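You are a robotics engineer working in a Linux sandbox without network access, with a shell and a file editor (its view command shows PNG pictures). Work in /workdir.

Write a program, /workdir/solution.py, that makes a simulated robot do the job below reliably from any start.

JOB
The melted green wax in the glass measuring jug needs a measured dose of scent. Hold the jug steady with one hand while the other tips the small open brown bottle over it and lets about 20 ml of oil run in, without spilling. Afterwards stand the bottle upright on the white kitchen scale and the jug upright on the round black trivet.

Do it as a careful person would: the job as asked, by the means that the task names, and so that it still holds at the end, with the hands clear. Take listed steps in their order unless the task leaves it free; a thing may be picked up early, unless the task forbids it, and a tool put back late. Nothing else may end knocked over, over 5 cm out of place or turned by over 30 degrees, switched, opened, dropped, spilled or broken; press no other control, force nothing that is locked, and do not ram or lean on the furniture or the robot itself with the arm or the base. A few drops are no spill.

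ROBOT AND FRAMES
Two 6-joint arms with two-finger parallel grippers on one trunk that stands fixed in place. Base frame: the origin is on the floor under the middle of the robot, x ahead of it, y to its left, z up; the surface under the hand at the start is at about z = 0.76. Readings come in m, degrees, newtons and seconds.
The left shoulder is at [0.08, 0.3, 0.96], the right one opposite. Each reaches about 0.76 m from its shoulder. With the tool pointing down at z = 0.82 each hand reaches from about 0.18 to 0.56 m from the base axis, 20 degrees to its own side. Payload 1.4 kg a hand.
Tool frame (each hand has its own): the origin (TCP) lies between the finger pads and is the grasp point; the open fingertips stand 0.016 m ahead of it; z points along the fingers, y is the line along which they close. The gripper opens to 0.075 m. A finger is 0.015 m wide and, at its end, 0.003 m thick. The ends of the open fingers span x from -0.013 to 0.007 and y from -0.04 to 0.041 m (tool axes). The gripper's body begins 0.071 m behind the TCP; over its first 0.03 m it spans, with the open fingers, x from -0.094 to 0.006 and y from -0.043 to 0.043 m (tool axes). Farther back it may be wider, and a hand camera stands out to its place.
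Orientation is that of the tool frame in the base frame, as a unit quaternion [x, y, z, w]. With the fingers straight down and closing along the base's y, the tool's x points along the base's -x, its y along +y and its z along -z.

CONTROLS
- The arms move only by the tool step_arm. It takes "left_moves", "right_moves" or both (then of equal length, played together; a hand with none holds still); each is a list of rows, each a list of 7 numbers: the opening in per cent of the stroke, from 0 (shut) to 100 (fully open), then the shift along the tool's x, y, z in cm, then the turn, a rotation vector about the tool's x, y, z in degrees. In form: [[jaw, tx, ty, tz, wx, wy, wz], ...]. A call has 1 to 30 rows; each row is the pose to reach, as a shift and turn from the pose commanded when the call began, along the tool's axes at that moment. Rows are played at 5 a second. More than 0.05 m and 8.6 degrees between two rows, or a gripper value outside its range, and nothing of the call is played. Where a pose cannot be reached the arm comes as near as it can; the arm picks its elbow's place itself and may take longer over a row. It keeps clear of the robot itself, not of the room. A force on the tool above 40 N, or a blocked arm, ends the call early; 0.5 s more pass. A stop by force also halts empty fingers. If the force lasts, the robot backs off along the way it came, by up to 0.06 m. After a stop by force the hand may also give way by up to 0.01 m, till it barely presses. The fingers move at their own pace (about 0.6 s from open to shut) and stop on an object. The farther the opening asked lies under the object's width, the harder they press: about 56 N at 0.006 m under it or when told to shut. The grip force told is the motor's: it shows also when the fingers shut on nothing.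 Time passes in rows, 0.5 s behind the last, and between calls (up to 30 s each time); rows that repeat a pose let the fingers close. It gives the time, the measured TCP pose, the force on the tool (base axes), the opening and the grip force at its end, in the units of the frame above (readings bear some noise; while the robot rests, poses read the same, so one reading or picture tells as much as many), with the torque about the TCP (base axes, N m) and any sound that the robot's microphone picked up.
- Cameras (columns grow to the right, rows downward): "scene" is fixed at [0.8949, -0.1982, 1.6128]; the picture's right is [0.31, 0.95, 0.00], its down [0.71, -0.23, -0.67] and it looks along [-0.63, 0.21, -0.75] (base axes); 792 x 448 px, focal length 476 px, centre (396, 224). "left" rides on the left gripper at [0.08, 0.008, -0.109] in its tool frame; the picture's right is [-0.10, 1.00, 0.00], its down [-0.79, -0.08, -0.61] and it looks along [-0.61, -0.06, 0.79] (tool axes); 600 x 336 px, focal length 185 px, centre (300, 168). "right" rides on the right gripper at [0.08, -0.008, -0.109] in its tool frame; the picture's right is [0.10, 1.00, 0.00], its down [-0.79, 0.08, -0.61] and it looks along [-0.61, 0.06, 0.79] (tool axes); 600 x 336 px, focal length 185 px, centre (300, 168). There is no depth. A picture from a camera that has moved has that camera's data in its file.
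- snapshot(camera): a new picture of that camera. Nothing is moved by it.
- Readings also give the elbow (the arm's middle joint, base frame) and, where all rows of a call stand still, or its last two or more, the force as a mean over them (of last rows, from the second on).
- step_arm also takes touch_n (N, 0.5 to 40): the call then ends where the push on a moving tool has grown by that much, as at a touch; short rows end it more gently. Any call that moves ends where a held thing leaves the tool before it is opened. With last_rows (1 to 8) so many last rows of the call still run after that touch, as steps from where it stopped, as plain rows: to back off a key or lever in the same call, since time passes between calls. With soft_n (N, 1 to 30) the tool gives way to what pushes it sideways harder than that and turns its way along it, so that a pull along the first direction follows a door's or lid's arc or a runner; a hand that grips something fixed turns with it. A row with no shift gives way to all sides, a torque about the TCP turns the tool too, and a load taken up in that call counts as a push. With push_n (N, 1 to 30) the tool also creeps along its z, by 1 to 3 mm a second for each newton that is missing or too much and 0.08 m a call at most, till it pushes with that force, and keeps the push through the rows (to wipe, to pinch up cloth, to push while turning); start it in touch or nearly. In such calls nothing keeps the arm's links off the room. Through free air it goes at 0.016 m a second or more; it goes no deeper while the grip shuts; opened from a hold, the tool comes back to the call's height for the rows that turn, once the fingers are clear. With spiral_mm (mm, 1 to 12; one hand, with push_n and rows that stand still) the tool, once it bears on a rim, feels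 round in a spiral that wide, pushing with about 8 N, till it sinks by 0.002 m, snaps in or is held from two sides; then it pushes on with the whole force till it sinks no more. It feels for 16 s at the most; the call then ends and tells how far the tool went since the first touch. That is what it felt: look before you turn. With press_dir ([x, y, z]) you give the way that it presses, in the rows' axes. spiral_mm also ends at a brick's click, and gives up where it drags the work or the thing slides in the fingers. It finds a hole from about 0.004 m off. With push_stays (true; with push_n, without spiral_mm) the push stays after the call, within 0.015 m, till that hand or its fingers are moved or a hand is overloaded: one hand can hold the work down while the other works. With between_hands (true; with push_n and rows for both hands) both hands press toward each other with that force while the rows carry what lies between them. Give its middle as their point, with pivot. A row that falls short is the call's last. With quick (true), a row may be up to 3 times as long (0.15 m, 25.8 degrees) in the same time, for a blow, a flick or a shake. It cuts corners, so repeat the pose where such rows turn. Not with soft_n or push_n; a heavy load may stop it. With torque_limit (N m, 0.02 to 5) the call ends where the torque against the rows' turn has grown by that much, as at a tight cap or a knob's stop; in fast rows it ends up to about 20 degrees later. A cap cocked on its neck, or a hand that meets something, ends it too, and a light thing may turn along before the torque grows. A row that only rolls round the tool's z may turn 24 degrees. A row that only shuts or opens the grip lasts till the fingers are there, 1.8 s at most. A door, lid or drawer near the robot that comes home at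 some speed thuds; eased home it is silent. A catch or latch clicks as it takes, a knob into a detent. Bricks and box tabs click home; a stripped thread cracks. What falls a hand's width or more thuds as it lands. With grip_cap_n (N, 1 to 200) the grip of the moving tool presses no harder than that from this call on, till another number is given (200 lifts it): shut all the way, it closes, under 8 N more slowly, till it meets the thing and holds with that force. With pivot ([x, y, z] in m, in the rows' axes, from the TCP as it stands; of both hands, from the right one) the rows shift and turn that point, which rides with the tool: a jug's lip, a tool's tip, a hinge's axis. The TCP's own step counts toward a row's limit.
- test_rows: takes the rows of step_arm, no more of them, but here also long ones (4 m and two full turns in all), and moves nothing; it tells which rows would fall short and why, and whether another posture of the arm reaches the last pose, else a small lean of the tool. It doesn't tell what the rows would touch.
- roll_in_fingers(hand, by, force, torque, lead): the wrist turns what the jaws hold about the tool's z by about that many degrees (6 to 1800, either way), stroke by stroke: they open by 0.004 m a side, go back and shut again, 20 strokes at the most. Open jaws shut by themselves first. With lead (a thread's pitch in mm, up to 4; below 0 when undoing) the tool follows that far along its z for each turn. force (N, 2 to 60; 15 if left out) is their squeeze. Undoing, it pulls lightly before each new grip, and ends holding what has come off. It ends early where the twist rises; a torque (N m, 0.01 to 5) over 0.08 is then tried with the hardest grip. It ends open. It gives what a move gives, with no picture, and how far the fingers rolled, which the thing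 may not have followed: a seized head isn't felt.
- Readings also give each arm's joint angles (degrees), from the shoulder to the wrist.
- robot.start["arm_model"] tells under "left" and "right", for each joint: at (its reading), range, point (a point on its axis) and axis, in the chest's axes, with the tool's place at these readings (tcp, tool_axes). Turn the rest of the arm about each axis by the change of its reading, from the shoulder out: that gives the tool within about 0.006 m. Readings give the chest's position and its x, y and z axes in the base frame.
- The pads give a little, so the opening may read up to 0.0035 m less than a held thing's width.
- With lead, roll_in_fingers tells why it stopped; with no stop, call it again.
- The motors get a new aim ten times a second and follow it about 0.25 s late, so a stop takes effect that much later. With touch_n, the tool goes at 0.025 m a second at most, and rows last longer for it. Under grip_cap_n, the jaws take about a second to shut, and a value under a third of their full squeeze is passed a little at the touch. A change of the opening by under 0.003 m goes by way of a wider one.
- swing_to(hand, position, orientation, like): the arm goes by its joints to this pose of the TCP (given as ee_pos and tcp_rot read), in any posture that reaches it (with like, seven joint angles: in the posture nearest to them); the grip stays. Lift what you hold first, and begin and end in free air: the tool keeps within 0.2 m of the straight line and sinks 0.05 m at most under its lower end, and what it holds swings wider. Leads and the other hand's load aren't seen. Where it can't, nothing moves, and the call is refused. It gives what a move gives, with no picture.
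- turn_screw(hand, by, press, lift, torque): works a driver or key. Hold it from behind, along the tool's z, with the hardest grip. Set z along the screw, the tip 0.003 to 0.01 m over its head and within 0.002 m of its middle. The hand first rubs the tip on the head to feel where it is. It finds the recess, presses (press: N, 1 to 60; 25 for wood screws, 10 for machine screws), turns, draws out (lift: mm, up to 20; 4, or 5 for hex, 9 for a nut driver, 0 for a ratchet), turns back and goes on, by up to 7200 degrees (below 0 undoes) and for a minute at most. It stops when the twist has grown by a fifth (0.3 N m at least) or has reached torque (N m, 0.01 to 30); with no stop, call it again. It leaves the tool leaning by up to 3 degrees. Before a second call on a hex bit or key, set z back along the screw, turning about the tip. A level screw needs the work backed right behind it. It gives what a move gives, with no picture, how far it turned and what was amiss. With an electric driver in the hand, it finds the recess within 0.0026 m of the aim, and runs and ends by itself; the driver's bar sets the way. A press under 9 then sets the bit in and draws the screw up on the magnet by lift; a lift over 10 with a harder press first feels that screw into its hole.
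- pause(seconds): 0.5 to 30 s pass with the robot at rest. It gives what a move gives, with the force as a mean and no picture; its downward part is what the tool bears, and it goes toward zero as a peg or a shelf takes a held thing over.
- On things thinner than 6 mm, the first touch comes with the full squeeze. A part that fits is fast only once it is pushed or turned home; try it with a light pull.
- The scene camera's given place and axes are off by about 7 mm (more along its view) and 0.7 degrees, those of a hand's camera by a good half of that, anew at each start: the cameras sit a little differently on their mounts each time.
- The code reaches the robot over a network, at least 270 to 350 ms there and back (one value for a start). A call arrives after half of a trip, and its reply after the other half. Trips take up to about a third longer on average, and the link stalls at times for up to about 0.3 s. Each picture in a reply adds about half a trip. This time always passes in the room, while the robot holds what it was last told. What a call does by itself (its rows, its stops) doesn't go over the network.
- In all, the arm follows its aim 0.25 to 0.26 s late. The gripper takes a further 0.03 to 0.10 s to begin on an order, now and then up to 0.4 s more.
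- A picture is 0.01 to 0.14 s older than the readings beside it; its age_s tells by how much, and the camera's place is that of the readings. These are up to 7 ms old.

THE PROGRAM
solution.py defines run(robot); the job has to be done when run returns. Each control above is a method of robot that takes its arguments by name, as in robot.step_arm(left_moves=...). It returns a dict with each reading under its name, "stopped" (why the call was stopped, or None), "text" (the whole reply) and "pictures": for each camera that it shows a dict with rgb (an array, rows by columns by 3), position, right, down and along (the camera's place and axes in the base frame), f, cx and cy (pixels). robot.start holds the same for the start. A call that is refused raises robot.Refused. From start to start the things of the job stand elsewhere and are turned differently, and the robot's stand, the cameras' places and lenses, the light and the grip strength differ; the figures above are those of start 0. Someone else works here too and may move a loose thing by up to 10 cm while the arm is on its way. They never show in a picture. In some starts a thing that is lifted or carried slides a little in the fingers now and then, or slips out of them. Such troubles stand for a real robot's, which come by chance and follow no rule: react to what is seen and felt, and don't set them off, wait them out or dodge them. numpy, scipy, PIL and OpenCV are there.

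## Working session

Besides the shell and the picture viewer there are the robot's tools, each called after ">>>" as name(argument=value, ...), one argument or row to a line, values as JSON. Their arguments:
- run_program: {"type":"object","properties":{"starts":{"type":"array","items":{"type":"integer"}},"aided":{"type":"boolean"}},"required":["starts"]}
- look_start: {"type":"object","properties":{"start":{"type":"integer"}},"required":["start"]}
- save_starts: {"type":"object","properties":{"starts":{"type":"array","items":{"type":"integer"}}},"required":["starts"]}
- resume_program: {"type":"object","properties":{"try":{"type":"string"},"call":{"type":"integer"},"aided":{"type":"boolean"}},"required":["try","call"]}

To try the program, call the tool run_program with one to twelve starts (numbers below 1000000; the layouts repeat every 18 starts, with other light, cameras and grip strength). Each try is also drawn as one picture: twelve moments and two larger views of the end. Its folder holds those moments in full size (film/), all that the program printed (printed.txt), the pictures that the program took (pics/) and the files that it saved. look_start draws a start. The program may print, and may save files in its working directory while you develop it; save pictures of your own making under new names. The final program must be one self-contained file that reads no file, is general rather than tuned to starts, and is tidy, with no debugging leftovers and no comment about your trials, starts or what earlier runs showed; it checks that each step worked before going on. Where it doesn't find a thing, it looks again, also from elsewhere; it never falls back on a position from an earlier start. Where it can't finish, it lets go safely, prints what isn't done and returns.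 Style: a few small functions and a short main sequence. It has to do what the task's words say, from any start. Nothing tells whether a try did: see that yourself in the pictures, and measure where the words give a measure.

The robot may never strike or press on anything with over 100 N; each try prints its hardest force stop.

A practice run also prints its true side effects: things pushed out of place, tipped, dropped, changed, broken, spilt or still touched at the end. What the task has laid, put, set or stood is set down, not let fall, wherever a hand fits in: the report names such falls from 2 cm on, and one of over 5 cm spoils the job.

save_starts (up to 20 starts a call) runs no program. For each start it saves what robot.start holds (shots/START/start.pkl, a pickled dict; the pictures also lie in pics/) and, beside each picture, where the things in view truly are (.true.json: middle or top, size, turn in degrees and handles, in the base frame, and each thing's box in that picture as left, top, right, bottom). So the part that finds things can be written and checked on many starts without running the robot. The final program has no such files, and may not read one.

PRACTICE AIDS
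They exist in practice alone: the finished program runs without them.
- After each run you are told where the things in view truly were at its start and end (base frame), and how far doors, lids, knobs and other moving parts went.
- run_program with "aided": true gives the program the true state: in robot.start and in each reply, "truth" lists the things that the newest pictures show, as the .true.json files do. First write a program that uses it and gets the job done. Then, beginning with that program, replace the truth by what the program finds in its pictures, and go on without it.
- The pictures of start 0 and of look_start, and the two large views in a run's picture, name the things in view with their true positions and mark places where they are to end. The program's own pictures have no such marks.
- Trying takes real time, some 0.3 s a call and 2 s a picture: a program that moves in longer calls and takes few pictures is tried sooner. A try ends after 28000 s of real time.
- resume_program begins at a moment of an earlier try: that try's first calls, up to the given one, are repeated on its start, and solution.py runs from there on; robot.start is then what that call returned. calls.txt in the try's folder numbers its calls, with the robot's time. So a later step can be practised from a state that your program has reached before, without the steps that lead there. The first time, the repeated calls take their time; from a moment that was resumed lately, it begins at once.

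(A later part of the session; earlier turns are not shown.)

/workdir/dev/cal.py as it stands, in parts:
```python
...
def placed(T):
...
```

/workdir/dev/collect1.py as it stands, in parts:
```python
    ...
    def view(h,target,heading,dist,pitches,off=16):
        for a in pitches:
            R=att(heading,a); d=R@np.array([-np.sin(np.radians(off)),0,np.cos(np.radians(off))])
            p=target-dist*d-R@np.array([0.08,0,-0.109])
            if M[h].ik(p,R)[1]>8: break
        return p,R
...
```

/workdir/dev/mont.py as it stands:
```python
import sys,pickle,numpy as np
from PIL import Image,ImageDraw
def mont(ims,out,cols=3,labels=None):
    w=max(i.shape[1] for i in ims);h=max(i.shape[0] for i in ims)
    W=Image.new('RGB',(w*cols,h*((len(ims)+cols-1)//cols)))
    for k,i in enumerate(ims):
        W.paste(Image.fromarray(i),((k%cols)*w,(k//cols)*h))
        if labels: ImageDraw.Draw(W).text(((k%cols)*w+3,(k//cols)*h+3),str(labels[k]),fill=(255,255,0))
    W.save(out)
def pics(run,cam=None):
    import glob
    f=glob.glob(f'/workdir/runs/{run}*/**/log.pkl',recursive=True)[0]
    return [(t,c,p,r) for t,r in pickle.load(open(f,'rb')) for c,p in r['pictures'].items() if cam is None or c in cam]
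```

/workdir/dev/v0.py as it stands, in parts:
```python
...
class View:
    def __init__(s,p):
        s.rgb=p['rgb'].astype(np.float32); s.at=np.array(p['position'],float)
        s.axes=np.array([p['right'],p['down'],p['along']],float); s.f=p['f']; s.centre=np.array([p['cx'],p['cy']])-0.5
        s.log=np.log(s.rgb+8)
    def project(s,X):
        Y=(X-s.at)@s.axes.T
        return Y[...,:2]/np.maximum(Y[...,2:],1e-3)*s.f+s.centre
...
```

View /tmp/008_start15.png

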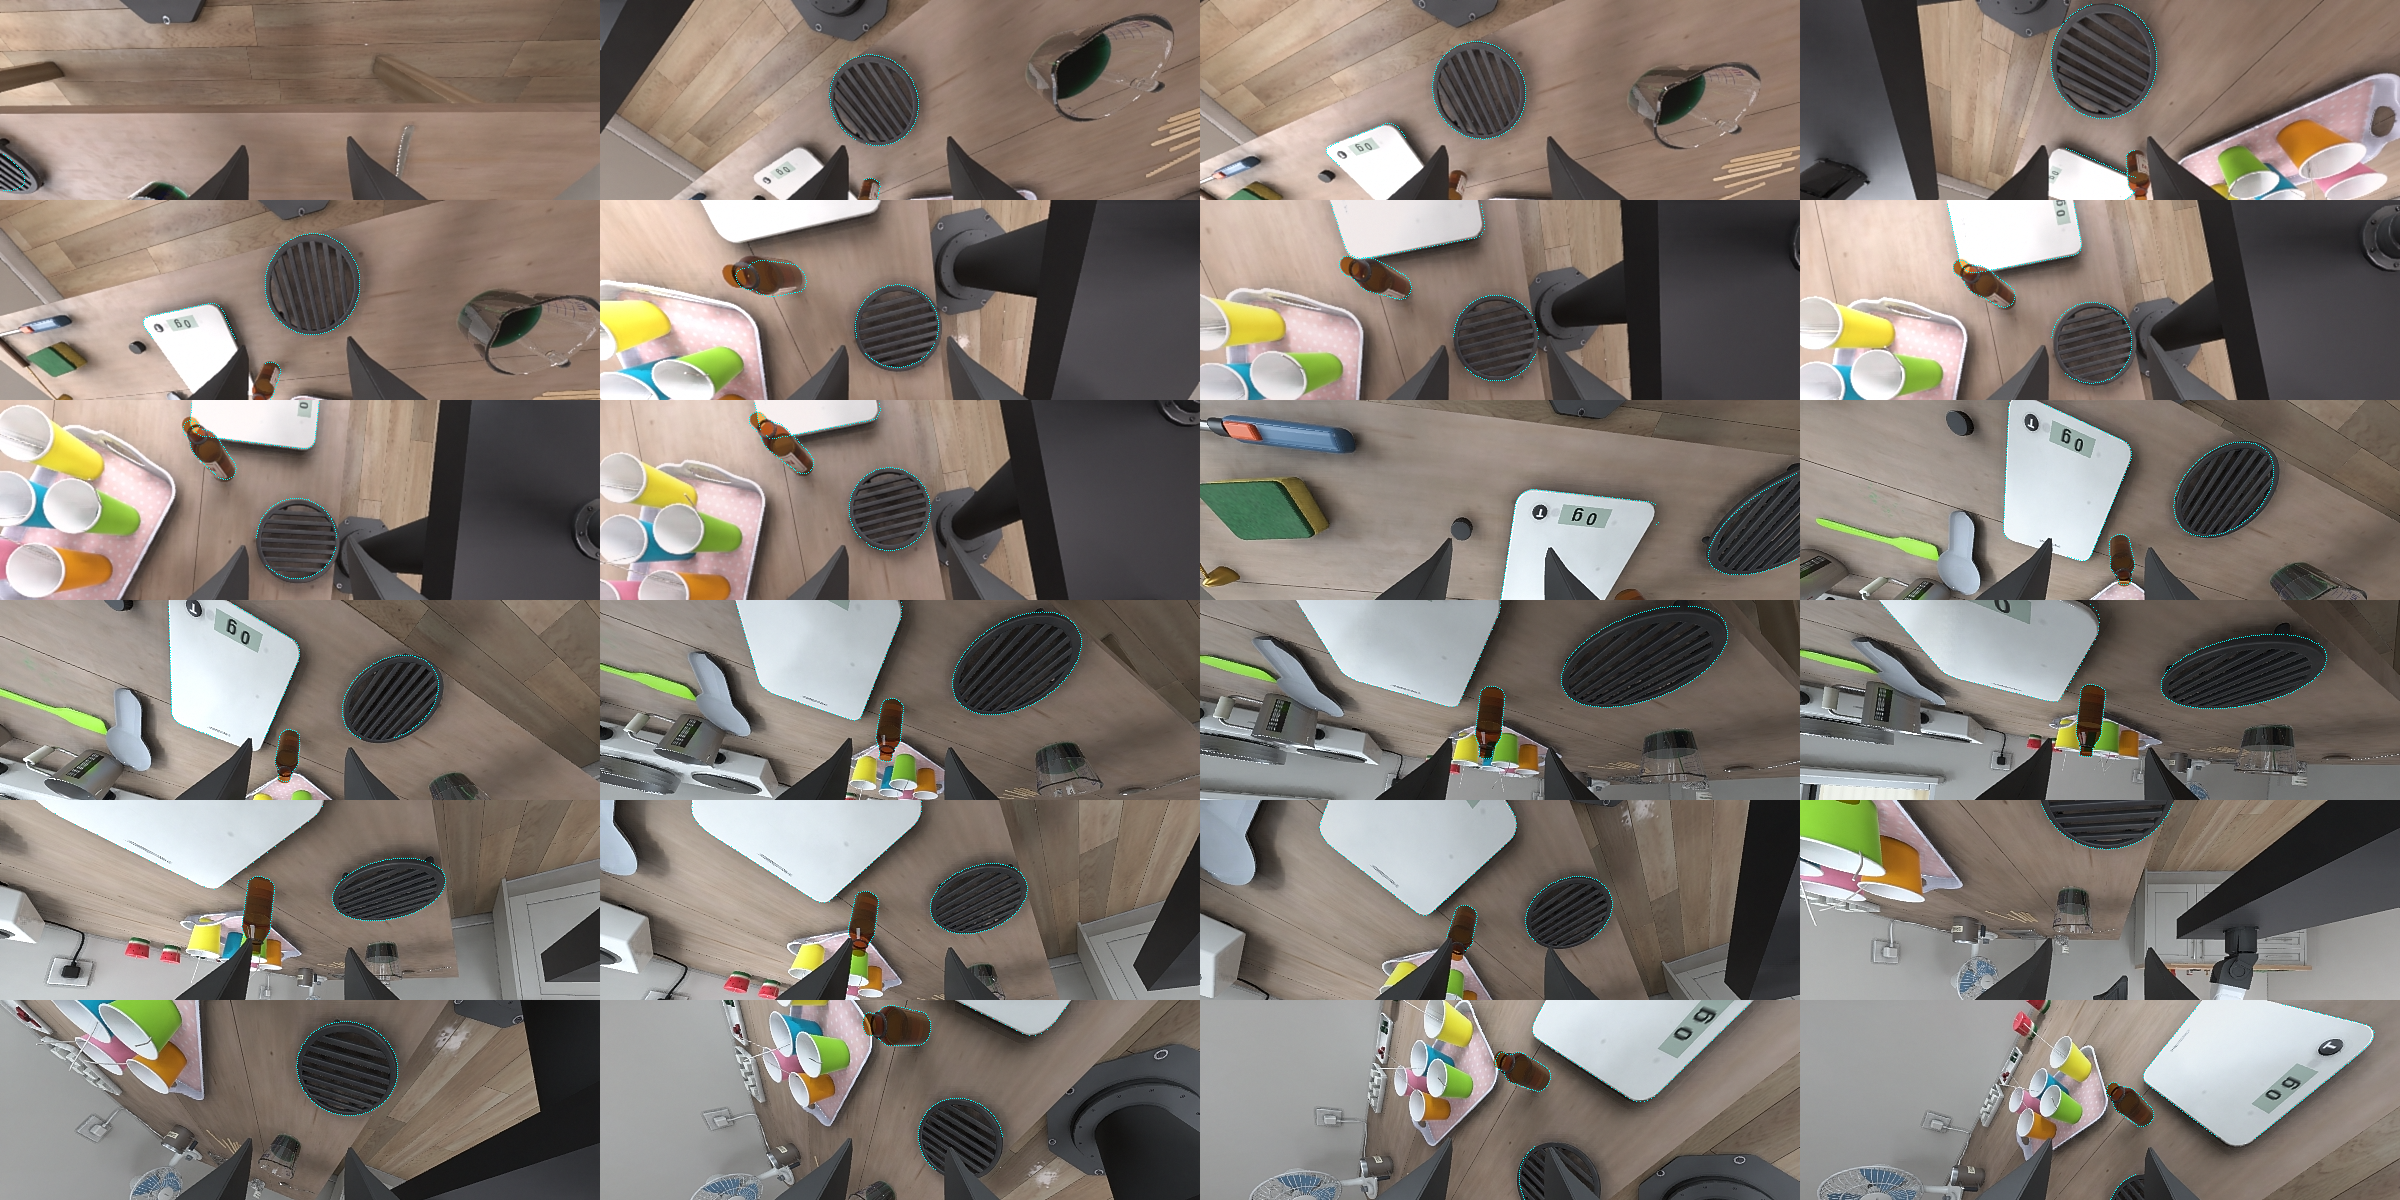

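```bash
cd /workdir/dev
python - <<'E'
import pickle,numpy as np,json,glob
from mont import *
from v0 import *
from cal import placed
S=pickle.load(open('/tmp/S.pkl','rb'))
np.set_printoptions(precision=2,suppress=True,linewidth=200)
ims=[]
for p,T in S[:18]:
    v=View(p); o=placed(T.values()); row=[]
    for n,z in(('wax',.04),('bottle',.055)):
        u=v.project(o[n][0]+[0,0,z]).round().astype(int); row.append(cv2.resize(p['rgb'][u[1]-40:u[1]+40,u[0]-40:u[0]+40],None,fx=2,fy=2,interpolation=cv2.INTER_CUBIC))
    ims.append(np.hstack(row))
mont(ims,'/tmp/a.png',6)
print({n:T[n].get('size') for n in ('glass measuring jug','fragrance oil bottle','trivet','kitchen scale')})
print(len({str([T[n].get('size') for n in ('glass measuring jug','fragrance oil bottle','trivet','kitchen scale') if n in T]) for p,T in S}))
print(sorted({T['kitchen scale']['yaw'] for p,T in S}))
E
```

```text
Traceback (most recent call last):
  File "<stdin>", line 12, in <module>
ValueError: all the input array dimensions except for the concatenation axis must match exactly, but along dimension 0, the array at index 0 has size 140 and the array at index 1 has size 160
```

View /tmp/a.png

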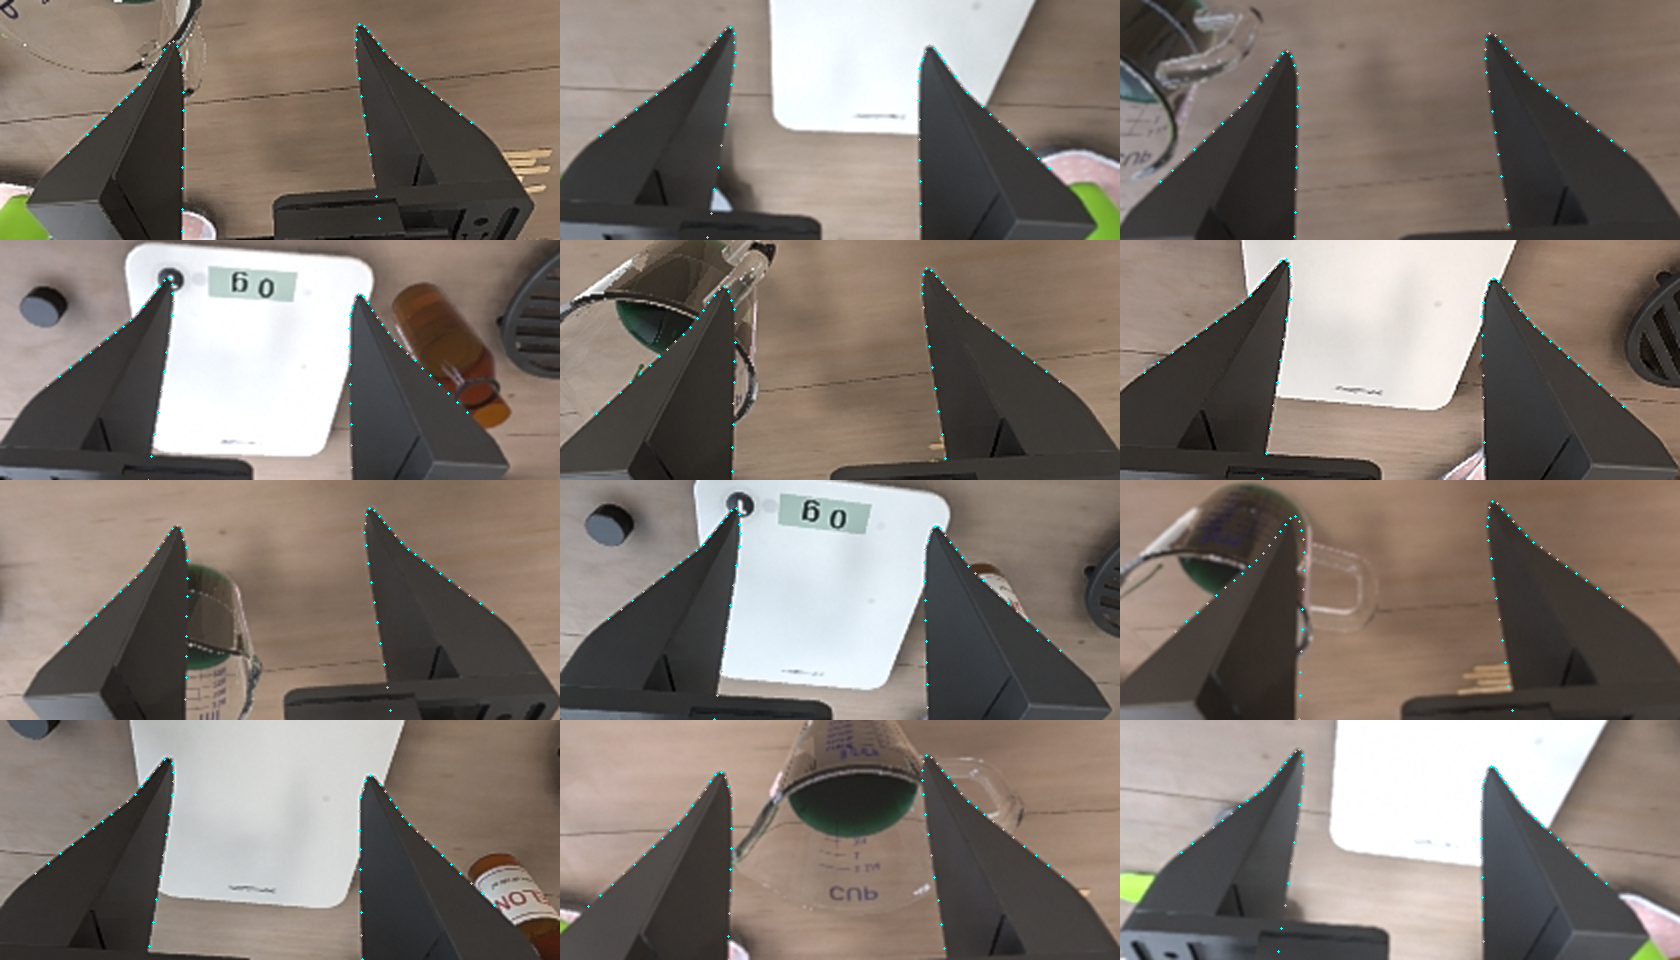

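```bash
cd /workdir/dev; python - <<'E'
import pickle,numpy as np,json,glob
from mont import *
from v0 import *
from cal import placed
S=pickle.load(open('/tmp/S.pkl','rb'))
ims=[]
for p,T in S[:18]:
    v=View(p); o=placed(T.values()); row=[]
    for n,z in(('wax',.04),('bottle',.055)):
        u=v.project(o[n][0]+[0,0,z]); row.append(cv2.resize(cv2.getRectSubPix(p['rgb'],(80,80),tuple(u)),None,fx=2,fy=2,interpolation=cv2.INTER_CUBIC))
    ims.append(np.hstack(row))
mont(ims,'/tmp/b.png',6)
print({n:T[n].get('size') for n in ('glass measuring jug','fragrance oil bottle','trivet','kitchen scale')})
print(len({str([T[n].get('size') for n in ('glass measuring jug','fragrance oil bottle','trivet','kitchen scale') if n in T]) for p,T in S}))
print(sorted({T['kitchen scale']['yaw'] for p,T in S}))
mont([S[k][0]['rgb'] for k in (0,5,13,22)],'/tmp/c.png',2)
E
```

```text
{'glass measuring jug': [0.145, 0.104, 0.099], 'fragrance oil bottle': [0.042, 0.042, 0.113], 'trivet': [0.15, 0.15, 0.018], 'kitchen scale': [0.17, 0.22, 0.018]}
1
[-90.0]
```

View /tmp/b.png

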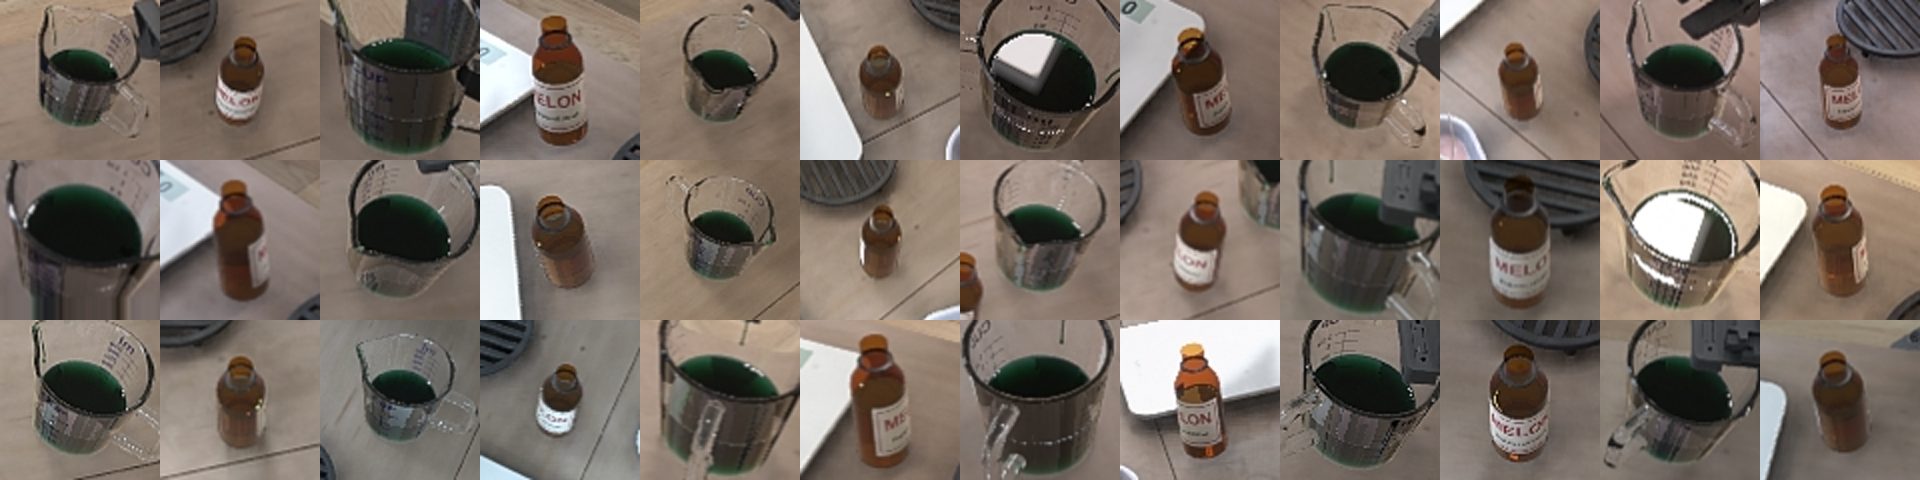

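View /tmp/c.png

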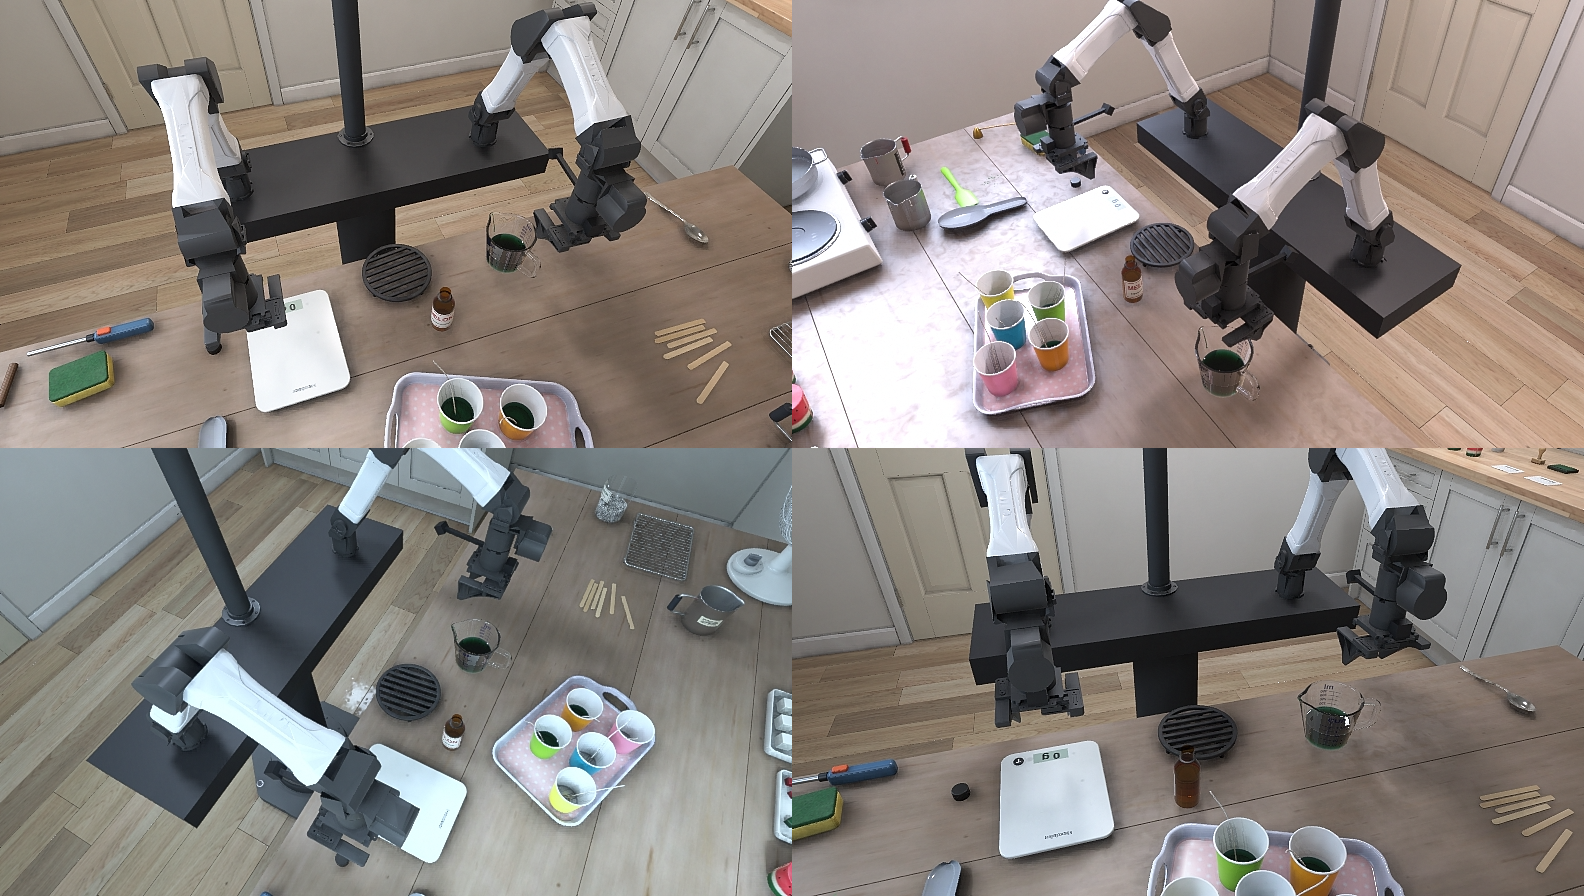

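```bash
cd /workdir; mkdir -p src; cat > src/a_head.py <<'E'
"""Dose the melted wax with about 20 ml of scent, then put the bottle on the scale and the jug on the trivet.

The right hand holds the bottle, the left hand holds the jug by its handle. Things are found by fitting
their outlines to the hand cameras' pictures, and the dose is read from the rise of the wax in the jug.
Lengths are in metres, angles in degrees; a place is (x, y, z, yaw) in the base frame.
"""
from collections import namedtuple
from itertools import product

import cv2
import numpy as np
from scipy.ndimage import map_coordinates, maximum_filter
from scipy.optimize import least_squares
from scipy.spatial.transform import Rotation

TABLE = 0.76
UP = np.array([0.0, 0.0, 1.0])


class Trouble(Exception):
    """A step could not be done."""


# ---------------------------------------------------------------- geometry

def turn(axis, degrees):
    return Rotation.from_rotvec(np.radians(degrees) * np.asarray(axis, float)).as_matrix()


def toward(azimuth):
    return turn(UP, azimuth)[:, 0]


def azimuth_of(vector):
    return np.degrees(np.arctan2(vector[..., 1], vector[..., 0]))


def wrapped(degrees):
    return (degrees + 180) % 360 - 180


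def attitude(heading, pitch):
    """Tool axes with the fingers raised by pitch from straight down, toward the heading."""
    return turn(UP, heading) @ turn([0, 1, 0], 180 - pitch)


def placed(points, place):
    """Points of a thing's own frame in the base frame, for one place or for an array of places."""
    place = np.asarray(place, float)[..., None, :]
    cos, sin = np.cos(np.radians(place[..., 3])), np.sin(np.radians(place[..., 3]))
    x, y, z = points.T
    return np.stack([cos * x - sin * y, sin * x + cos * y, z + 0 * cos], -1) + place[..., :3]


def rings(*profile):
    """Points of a turned body, from (radius, height) pairs."""
    angles = np.linspace(0, 2 * np.pi, 60, endpoint=False)
    return np.vstack([np.c_[r * np.cos(angles), r * np.sin(angles), z + 0 * angles] for r, z in profile])


def ramp(values, low, high):
    return np.clip((values - low) / (high - low), 0, 1)


E
cat > src/b_vis.py <<'E'
# ---------------------------------------------------------------- the things' shapes and looks

# parts: convex point sets; likeness: how much a pixel's colour is the thing's; contrast: the mix of
# red, green and blue that is higher inside its outline than outside; round: alike from all sides.
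Thing = namedtuple('Thing', 'name parts likeness contrast round')

WAX_HEIGHT, WAX_RADIUS = 0.045, 0.038
RIM_HEIGHT, RIM_RADIUS = 0.098, 0.051
BOTTLE_HEIGHT, STAND_HEIGHT = 0.113, 0.018

JUG = Thing('jug', [rings((WAX_RADIUS, WAX_HEIGHT))],
            lambda light, warm, green: ramp(light, -0.4, -0.9) * (0.3 + 0.7 * ramp(green, 0.22, 0.42)),
            (-1, 0, 0), True)
BOTTLE = Thing('bottle', [rings((0.018, 0), (0.021, 0.004), (0.021, 0.075), (0.019, 0.082), (0.012, 0.096)),
                          rings((0.0105, 0.096), (0.0105, BOTTLE_HEIGHT))],
               lambda light, warm, green: ramp(warm, 0.1, 0.5) * ramp(green, -0.05, -0.25),
               (0, 0, -1), True)
TRIVET = Thing('trivet', [rings((0.073, STAND_HEIGHT), (0.075, 0.015), (0.075, 0.012), (0.073, 0.0095))],
               lambda light, warm, green: ramp(light - warm * -0.8, -0.25, -0.65),
               (-1, 0, 0), True)
SCALE = Thing('scale', [np.vstack([rings((0.018, STAND_HEIGHT), (0.018, 0.009))[::3] + [x, y, 0]
                                   for x, y in product(np.linspace(-0.092, 0.092, 7), (-0.067, 0, 0.067))])],
              lambda light, warm, green: ramp(light, -0.05, 0.25) * ramp(warm, -0.05, -0.2),
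              (0, 0, 0.7), False)
FINGERTIP = np.array([[-0.027, 0.0381, -0.0145], [-0.0063, 0.0381, 0.0161], [0.0065, 0.0381, 0.016],
                      [0.0073, 0.0401, 0.016], [0.0086, 0.0442, -0.0132]])
FINGER = np.vstack([FINGERTIP, [[-0.051, 0.0381, -0.05], [0.012, 0.058, -0.05], [0.012, 0.06, -0.062]]])
FINGERTIPS = Thing('fingertips', [FINGERTIP, FINGERTIP * [1, -1, 1]],
                   lambda light, warm, green: ramp(light, 0, -0.7), (-1, 0, 0), False)


# ---------------------------------------------------------------- seeing

class View:
    """A picture with its camera."""

    def __init__(self, picture):
        self.rgb = picture['rgb'].astype(np.float32)
        self.at = np.array(picture['position'], float)
        self.axes = np.array([picture['right'], picture['down'], picture['along']], float)
        self.f, self.centre = picture['f'], np.array([picture['cx'], picture['cy']]) - 0.5
        self.clear = np.ones(self.rgb.shape[:2], np.float32)
        table = grid([0.42, 0, TABLE, 0], x=(0.12, 0.01), y=(0.5, 0.01))[:, :3]
        pixels = self.project(table)[self.sample(self.clear, self.project(table)) > 0]
        colours = cv2.remap(self.rgb, *np.float32(pixels.T), cv2.INTER_NEAREST)[:, 0] if len(pixels) else self.rgb[0]
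        self.table_colour = np.median(colours, 0)

    def shift(self, error, about):
        """Move the camera by error: a shift, and a rotation vector about the given point."""
        rotation = Rotation.from_rotvec(error[3:]).as_matrix()
        self.at, self.axes = about + error[:3] + rotation @ (self.at - about), self.axes @ rotation.T

    def project(self, points):
        local = (points - self.at) @ self.axes.T
        return local[..., :2] / np.maximum(local[..., 2:], 1e-3) * self.f + self.centre

    @staticmethod
    def sample(image, pixels):
        return map_coordinates(image, [pixels[..., 1], pixels[..., 0]], order=1)

    def hide(self, points):
        """Mark what lies behind a convex body as unseen."""
        hull = cv2.convexHull(np.int32(np.clip(self.project(points), -5000, 5000)))
        cv2.fillConvexPoly(self.clear, hull, 0)
        cv2.polylines(self.clear, [hull], True, 0, 5)

    def likeness(self, thing):
        red, green, blue = np.moveaxis(np.log((cv2.GaussianBlur(self.rgb, (0, 0), 0.8) + 8) / (self.table_colour + 8)), 2, 0)
        return thing.likeness((red + green + blue) / 3, red - blue, green - red).astype(np.float32)

    def outline(self, thing, place, spacing=2.0):
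        """Points on the thing's silhouette (in its own frame) and their outward normals in the picture."""
        loops = []
        for part in thing.parts:
            part = part[(placed(part, place) - self.at) @ self.axes[2] > 0.02]
            if len(part) > 3:
                pixels = np.float32(self.project(placed(part, place)))
                corners = cv2.convexHull(pixels, clockwise=False, returnPoints=False)[:, 0]
                loops.append((part[np.r_[corners, corners[0]]], pixels[corners]))
        points, normals = [np.zeros((0, 3))], [np.zeros((0, 2))]
        for loop, hull in loops:
            run = np.r_[0, np.cumsum(np.linalg.norm(np.roll(hull, -1, 0) - hull, axis=1))]
            marks = np.linspace(0, run[-1], int(np.clip(run[-1] / spacing, 24, 240)), endpoint=False)
            on = np.stack([np.interp(marks, run, coordinate) for coordinate in loop.T], 1)
            pixels = self.project(placed(on, place))
            along = np.roll(pixels, -1, 0) - np.roll(pixels, 1, 0)
            outer = [all(cv2.pointPolygonTest(other, tuple(pixel), True) < -1 for _, other in loops if other is not hull)
                     for pixel in pixels]
            points.append(on[outer])
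            normals.append((along[:, ::-1] * [1, -1] / (np.linalg.norm(along, axis=1, keepdims=True) + 1e-9))[outer])
        return np.vstack(points), np.vstack(normals)

    def edges(self, thing, place, reach):
        """Outline points, the pixels of the strongest edge within reach of each, normals and weights."""
        points, normals = self.outline(thing, place)
        pixels = self.project(placed(points, place))
        width = int(max(2, reach))
        offsets = np.arange(-2 * reach - width, 2 * reach + width + 1) / 2
        lines = pixels[:, None] + offsets[:, None] * normals[:, None]
        signal = self.rgb @ np.float32(thing.contrast) / self.table_colour.mean()
        profiles = np.mean([self.sample(signal, lines + k * normals[:, None, ::-1] * [1, -1]) for k in (-1, 0, 1)], 0)
        kernel = np.r_[np.ones(width), 0, -np.ones(width)] / width
        steps = np.lib.stride_tricks.sliding_window_view(profiles, len(kernel), axis=1) @ kernel
        offsets = offsets[width:-width]
        best = 1 + np.argmax((steps * np.exp(-0.3 * (offsets / reach) ** 2))[:, 1:-1], 1)
        before, peak, after = (steps[np.arange(len(best)), best + k] for k in (-1, 0, 1))
        offset = offsets[best] + np.clip(0.25 * (before - after) / np.minimum(before - 2 * peak + after, -1e-6), -0.5, 0.5)
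        weights = ramp(peak, 0.02, 0.15) * (self.sample(self.clear, lines).min(1, initial=1) > 0.99)
        if thing is JUG:
            rays = self.at - placed(points, place)
            through = placed(points, place) + rays * (RIM_HEIGHT - WAX_HEIGHT) / rays[:, 2:]
            weights *= np.linalg.norm((through - place[:3])[:, :2], axis=1) < RIM_RADIUS - 0.006
        return points, pixels + offset[:, None] * normals, normals, weights

    def scores(self, thing, places):
        """For each place, how much more the inside of the outline looks like the thing than the outside."""
        middle = np.mean(places, 0)
        points, normals = self.outline(thing, middle, 6.0)
        if len(points) == 0:
            return np.zeros(len(places))
        size = np.ptp(np.vstack(thing.parts)[:, 0])
        across = (normals @ self.axes[:2]) @ turn(UP, middle[3]) * np.clip(0.08 * size, 0.002, 0.01)
        places = np.array(places)
        if thing.round:
            places[:, 3] = middle[3] + azimuth_of(places[:, :3] - self.at) - azimuth_of(middle[:3] - self.at)
        inside, outside = (self.project(placed(points + side * across, places)) for side in (-1, 1))
        likeness, seen = self.likeness(thing), self.sample(self.clear, inside) * self.sample(self.clear, outside)
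        gain = (self.sample(likeness, inside) - self.sample(likeness, outside)) * seen
        return gain.sum(1) / np.maximum(seen.sum(1), 0.6 * len(points))


def grid(place, **spans):
    """Places round the given one; each of x, y, z and yaw may have a (half width, step)."""
    axes = [np.arange(-round(half / step), round(half / step) + 1) * step
            for half, step in (spans.get(name, (0, 1)) for name in ('x', 'y', 'z', 'yaw'))]
    return np.stack(np.meshgrid(*axes, indexing='ij'), -1).reshape(-1, 4) + place


def fit(view, guesses, spread, camera_cov, about, reaches=(6, 4, 3, 2, 2)):
    """Fit things' places and the camera's error to the edges in a view, and move the view's camera by that.

    Returns the places, the share of each outline that met an edge, the error and its covariance.
    """
    things, start = [thing for thing, _ in guesses], np.array([place for _, place in guesses], float)
    whiten, camera = np.linalg.inv(np.linalg.cholesky(camera_cov)), (view.at, view.axes)
    unknown = np.zeros(6 + start.size)

    def apply(unknown):
        view.at, view.axes = camera
        view.shift(unknown[:6], about)
        return start + unknown[6:].reshape(start.shape) * spread

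    def misses(unknown):
        return [((view.project(placed(points, place)) - pixels) * normals).sum(1)
                for (points, pixels, normals, _), place in zip(found, apply(unknown))]

    def residuals(unknown):
        miss = np.concatenate(misses(unknown)) / (0.25 * reach)
        weights = np.concatenate([edges[3] for edges in found])
        return np.r_[0.6 * weights * np.sign(miss) * np.sqrt(np.log1p(miss ** 2)), whiten @ unknown[:6], unknown[6:]]

    for reach in reaches:
        found = [view.edges(thing, place, reach) for thing, place in zip(things, apply(unknown))]
        solution = least_squares(residuals, unknown, x_scale='jac', max_nfev=12)
        unknown = solution.x
    shares = [np.sum((np.abs(miss) < 1) * (edges[3] > 0.5)) / max(len(miss), 1) for miss, edges in zip(misses(unknown), found)]
    return apply(unknown), shares, unknown[:6], np.linalg.inv(solution.jac.T @ solution.jac)[:6, :6]


E
cat > dev/t1.py <<'E'
import sys; sys.path.insert(0,'/workdir/dev')
exec(open('/workdir/src/a_head.py').read()+open('/workdir/src/b_vis.py').read())
from mont import *
import time
np.set_printoptions(precision=2,suppress=True,linewidth=200)
def tplaces(T):
    o={}
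    for t in T:
        if 'centre' not in t: continue
        c=np.array([*t['centre'][:2],0.76]); y=t.get('yaw',0)
        if t['name']=='glass measuring jug': o['jug']=np.r_[c+0.0195*toward(y),wrapped(y+180)]
        if t['name']=='trivet': o['trivet']=np.r_[c,0]
        if t['name']=='kitchen scale': o['scale']=np.r_[c,wrapped(y+90)]
        if t['name']=='fragrance oil bottle': o['bottle']=np.r_[c,0]
    return o
REG={'jug':([.45,.25,TABLE,0],.18,.2),'bottle':([.47,-.05,TABLE,0],.18,.25),'trivet':([.43,0,TABLE,0],.18,.2),'scale':([.48,-.25,TABLE,0],.15,.15)}
if __name__=='__main__':
    S=pickle.load(open('/tmp/S.pkl','rb'))
    for k,(p,T) in enumerate(S):
        v=View(p); o=tplaces(T.values()); row=[]
        for th in (JUG,BOTTLE,TRIVET,SCALE):
            c,a,b=REG[th.name]; G=grid(c,x=(a,.005),y=(b,.005)); s=v.scores(th,G); d=np.linalg.norm((G-o[th.name])[:,:2],axis=1)
            row.append('%s %.2f(%2.0f) %.2f%s'%(th.name[0],s[d<.02].max(),1000*d[d<.02][s[d<.02].argmax()],s[d>.04].max(),'!' if s[d<.02].max()<s[d>.04].max()+.05 else ' '))
        print('%2d'%k,' | '.join(row),v.table_colour.round())
E
time python dev/t1.py
```

```text
 0 j 0.41( 6) 0.15  | b 0.38( 4) 0.24  | t 0.83(10) 0.29  | s 0.80( 5) 0.50  [134. 116. 103.]
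 1 j 0.35( 5) 0.26  | b 0.58( 3) 0.26  | t 0.84(14) 0.46  | s 0.53( 5) 0.35  [141. 125. 112.]
 2 j 0.41( 3) 0.14  | b 0.36( 2) 0.08  | t 0.97( 7) 0.48  | s 0.87( 7) 0.44  [130. 112.  99.]
 3 j 0.29( 4) 0.16  | b 0.51( 3) 0.24  | t 0.95( 8) 0.42  | s 0.76(11) 0.39  [119. 101.  89.]
 4 j 0.57( 5) 0.13  | b 0.43( 1) 0.18  | t 0.87( 7) 0.43  | s 0.77( 7) 0.46  [145. 124. 110.]
 5 j 0.47( 3) 0.17  | b 0.47( 3) 0.25  | t 0.62(11) 0.39  | s 0.41(16) 0.35  [153. 132. 127.]
 6 j 0.56( 6) 0.14  | b 0.56( 3) 0.31  | t 0.92( 9) 0.39  | s 0.68(16) 0.38  [137. 124. 115.]
 7 j 0.53( 6) 0.15  | b 0.37( 4) 0.12  | t 0.96( 9) 0.48  | s 0.71( 5) 0.67! [131. 119. 110.]
 8 j 0.43( 5) 0.13  | b 0.42( 1) 0.09  | t 0.94( 9) 0.45  | s 0.95( 5) 0.48  [151. 133. 112.]
 9 j 0.44( 4) 0.16  | b 0.50( 2) 0.26  | t 0.93(11) 0.40  | s 0.96( 5) 0.47  [153. 136. 123.]
10 j 0.37( 1) 0.17  | b 0.41( 3) 0.20  | t 0.76(11) 0.27  | s 0.89(11) 0.40  [134. 122. 112.]
11 j 0.08( 7) 0.14! | b 0.53( 1) 0.24  | t 0.93( 9) 0.51  | s 0.97(11) 0.50  [175. 151. 129.]
12 j 0.49( 4) 0.12  | b 0.40( 4) 0.11  | t 0.74(10) 0.30  | s 0.88( 5) 0.44  [158. 146. 134.]
13 j 0.44( 6) 0.15  | b 0.27( 2) 0.16  | t 0.99( 1) 0.43  | s 0.50( 5) 0.33  [115. 113. 109.]
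14 j 0.40( 5) 0.18  | b 0.61( 3) 0.28  | t 0.94(10) 0.57  | s 0.90(11) 0.42  [156. 138. 123.]
15 j 0.47( 4) 0.19  | b 0.44( 2) 0.23  | t 0.84(17) 0.48  | s 0.55( 5) 0.35  [149. 135. 127.]
16 j 0.46( 4) 0.15  | b 0.44( 3) 0.16  | t 0.72(10) 0.31  | s 0.93( 7) 0.45  [127. 116. 107.]
17 j 0.42( 2) 0.14  | b 0.44( 2) 0.21  | t 0.89(11) 0.45  | s 0.93( 7) 0.45  [122. 112. 103.]
18 j 0.42( 2) 0.13  | b 0.34( 4) 0.18  | t 0.77(10) 0.27  | s 0.82(10) 0.59  [125. 108.  99.]
19 j 0.44( 5) 0.18  | b 0.50( 3) 0.26  | t 0.89(11) 0.34  | s 0.66(11) 0.34  [159. 139. 121.]
20 j 0.20( 3) 0.16! | b 0.60( 2) 0.25  | t 0.96(11) 0.54  | s 0.98( 7) 0.43  [158. 133. 117.]
21 j 0.32( 2) 0.15  | b 0.52( 3) 0.29  | t 0.92( 8) 0.49  | s 0.65(14) 0.37  [125. 114. 105.]
22 j 0.27( 5) 0.25! | b 0.52( 1) 0.39  | t 0.74(15) 0.41  | s 1.00( 7) 0.42  [126. 114. 106.]
23 j 0.54( 3) 0.14  | b 0.49( 3) 0.24  | t 0.76(15) 0.43  | s 0.46(16) 0.40  [136. 122. 112.]
24 j 0.10( 2) 0.14! | b 0.52( 3) 0.27  | t 0.93( 9) 0.49  | s 0.72(10) 0.35  [139. 123. 109.]
25 j 0.42( 3) 0.16  | b 0.31( 4) 0.14  | t 0.97( 8) 0.44  | s 0.74( 5) 0.51  [130. 115. 102.]
26 j 0.43( 5) 0.15  | b 0.38( 1) 0.15  | t 0.96( 9) 0.42  | s 0.92( 7) 0.47  [142. 125. 110.]
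27 j 0.45( 6) 0.16  | b 0.46( 2) 0.28  | t 1.00( 8) 0.41  | s 0.85( 5) 0.48  [137. 120. 104.]
28 j 0.36( 4) 0.19  | b 0.41( 3) 0.21  | t 0.79(15) 0.27  | s 1.00( 7) 0.58  [158. 139. 126.]
29 j 0.45( 2) 0.13  | b 0.31( 1) 0.13  | t 0.99( 9) 0.44  | s 0.80( 5) 0.46  [136. 119. 107.]
30 j 0.56( 4) 0.13  | b 0.49( 4) 0.24  | t 0.75(12) 0.41  | s 0.46(14) 0.38  [143. 124. 115.]
31 j 0.33( 5) 0.22  | b 0.44( 3) 0.22  | t 0.92( 8) 0.36  | s 0.92( 7) 0.43  [124. 104.  86.]
32 j 0.39( 5) 0.18  | b 0.60( 2) 0.33  | t 0.94( 8) 0.58  | s 0.90(11) 0.41  [132. 117. 106.]
33 j 0.48( 5) 0.16  | b 0.38(13) 0.19  | t 0.93(12) 0.29  | s 0.61(11) 0.40  [150. 128. 113.]
34 j 0.42( 4) 0.12  | b 0.32( 2) 0.10  | t 0.91( 9) 0.38  | s 0.85( 0) 0.57  [140. 126. 114.]
35 j 0.46( 5) 0.19  | b 0.61( 3) 0.27  | t 0.92(11) 0.50  | s 0.97( 5) 0.46  [129. 119. 109.]
real	0m34.607s
user	0m31.541s
sys	0m2.765s
```

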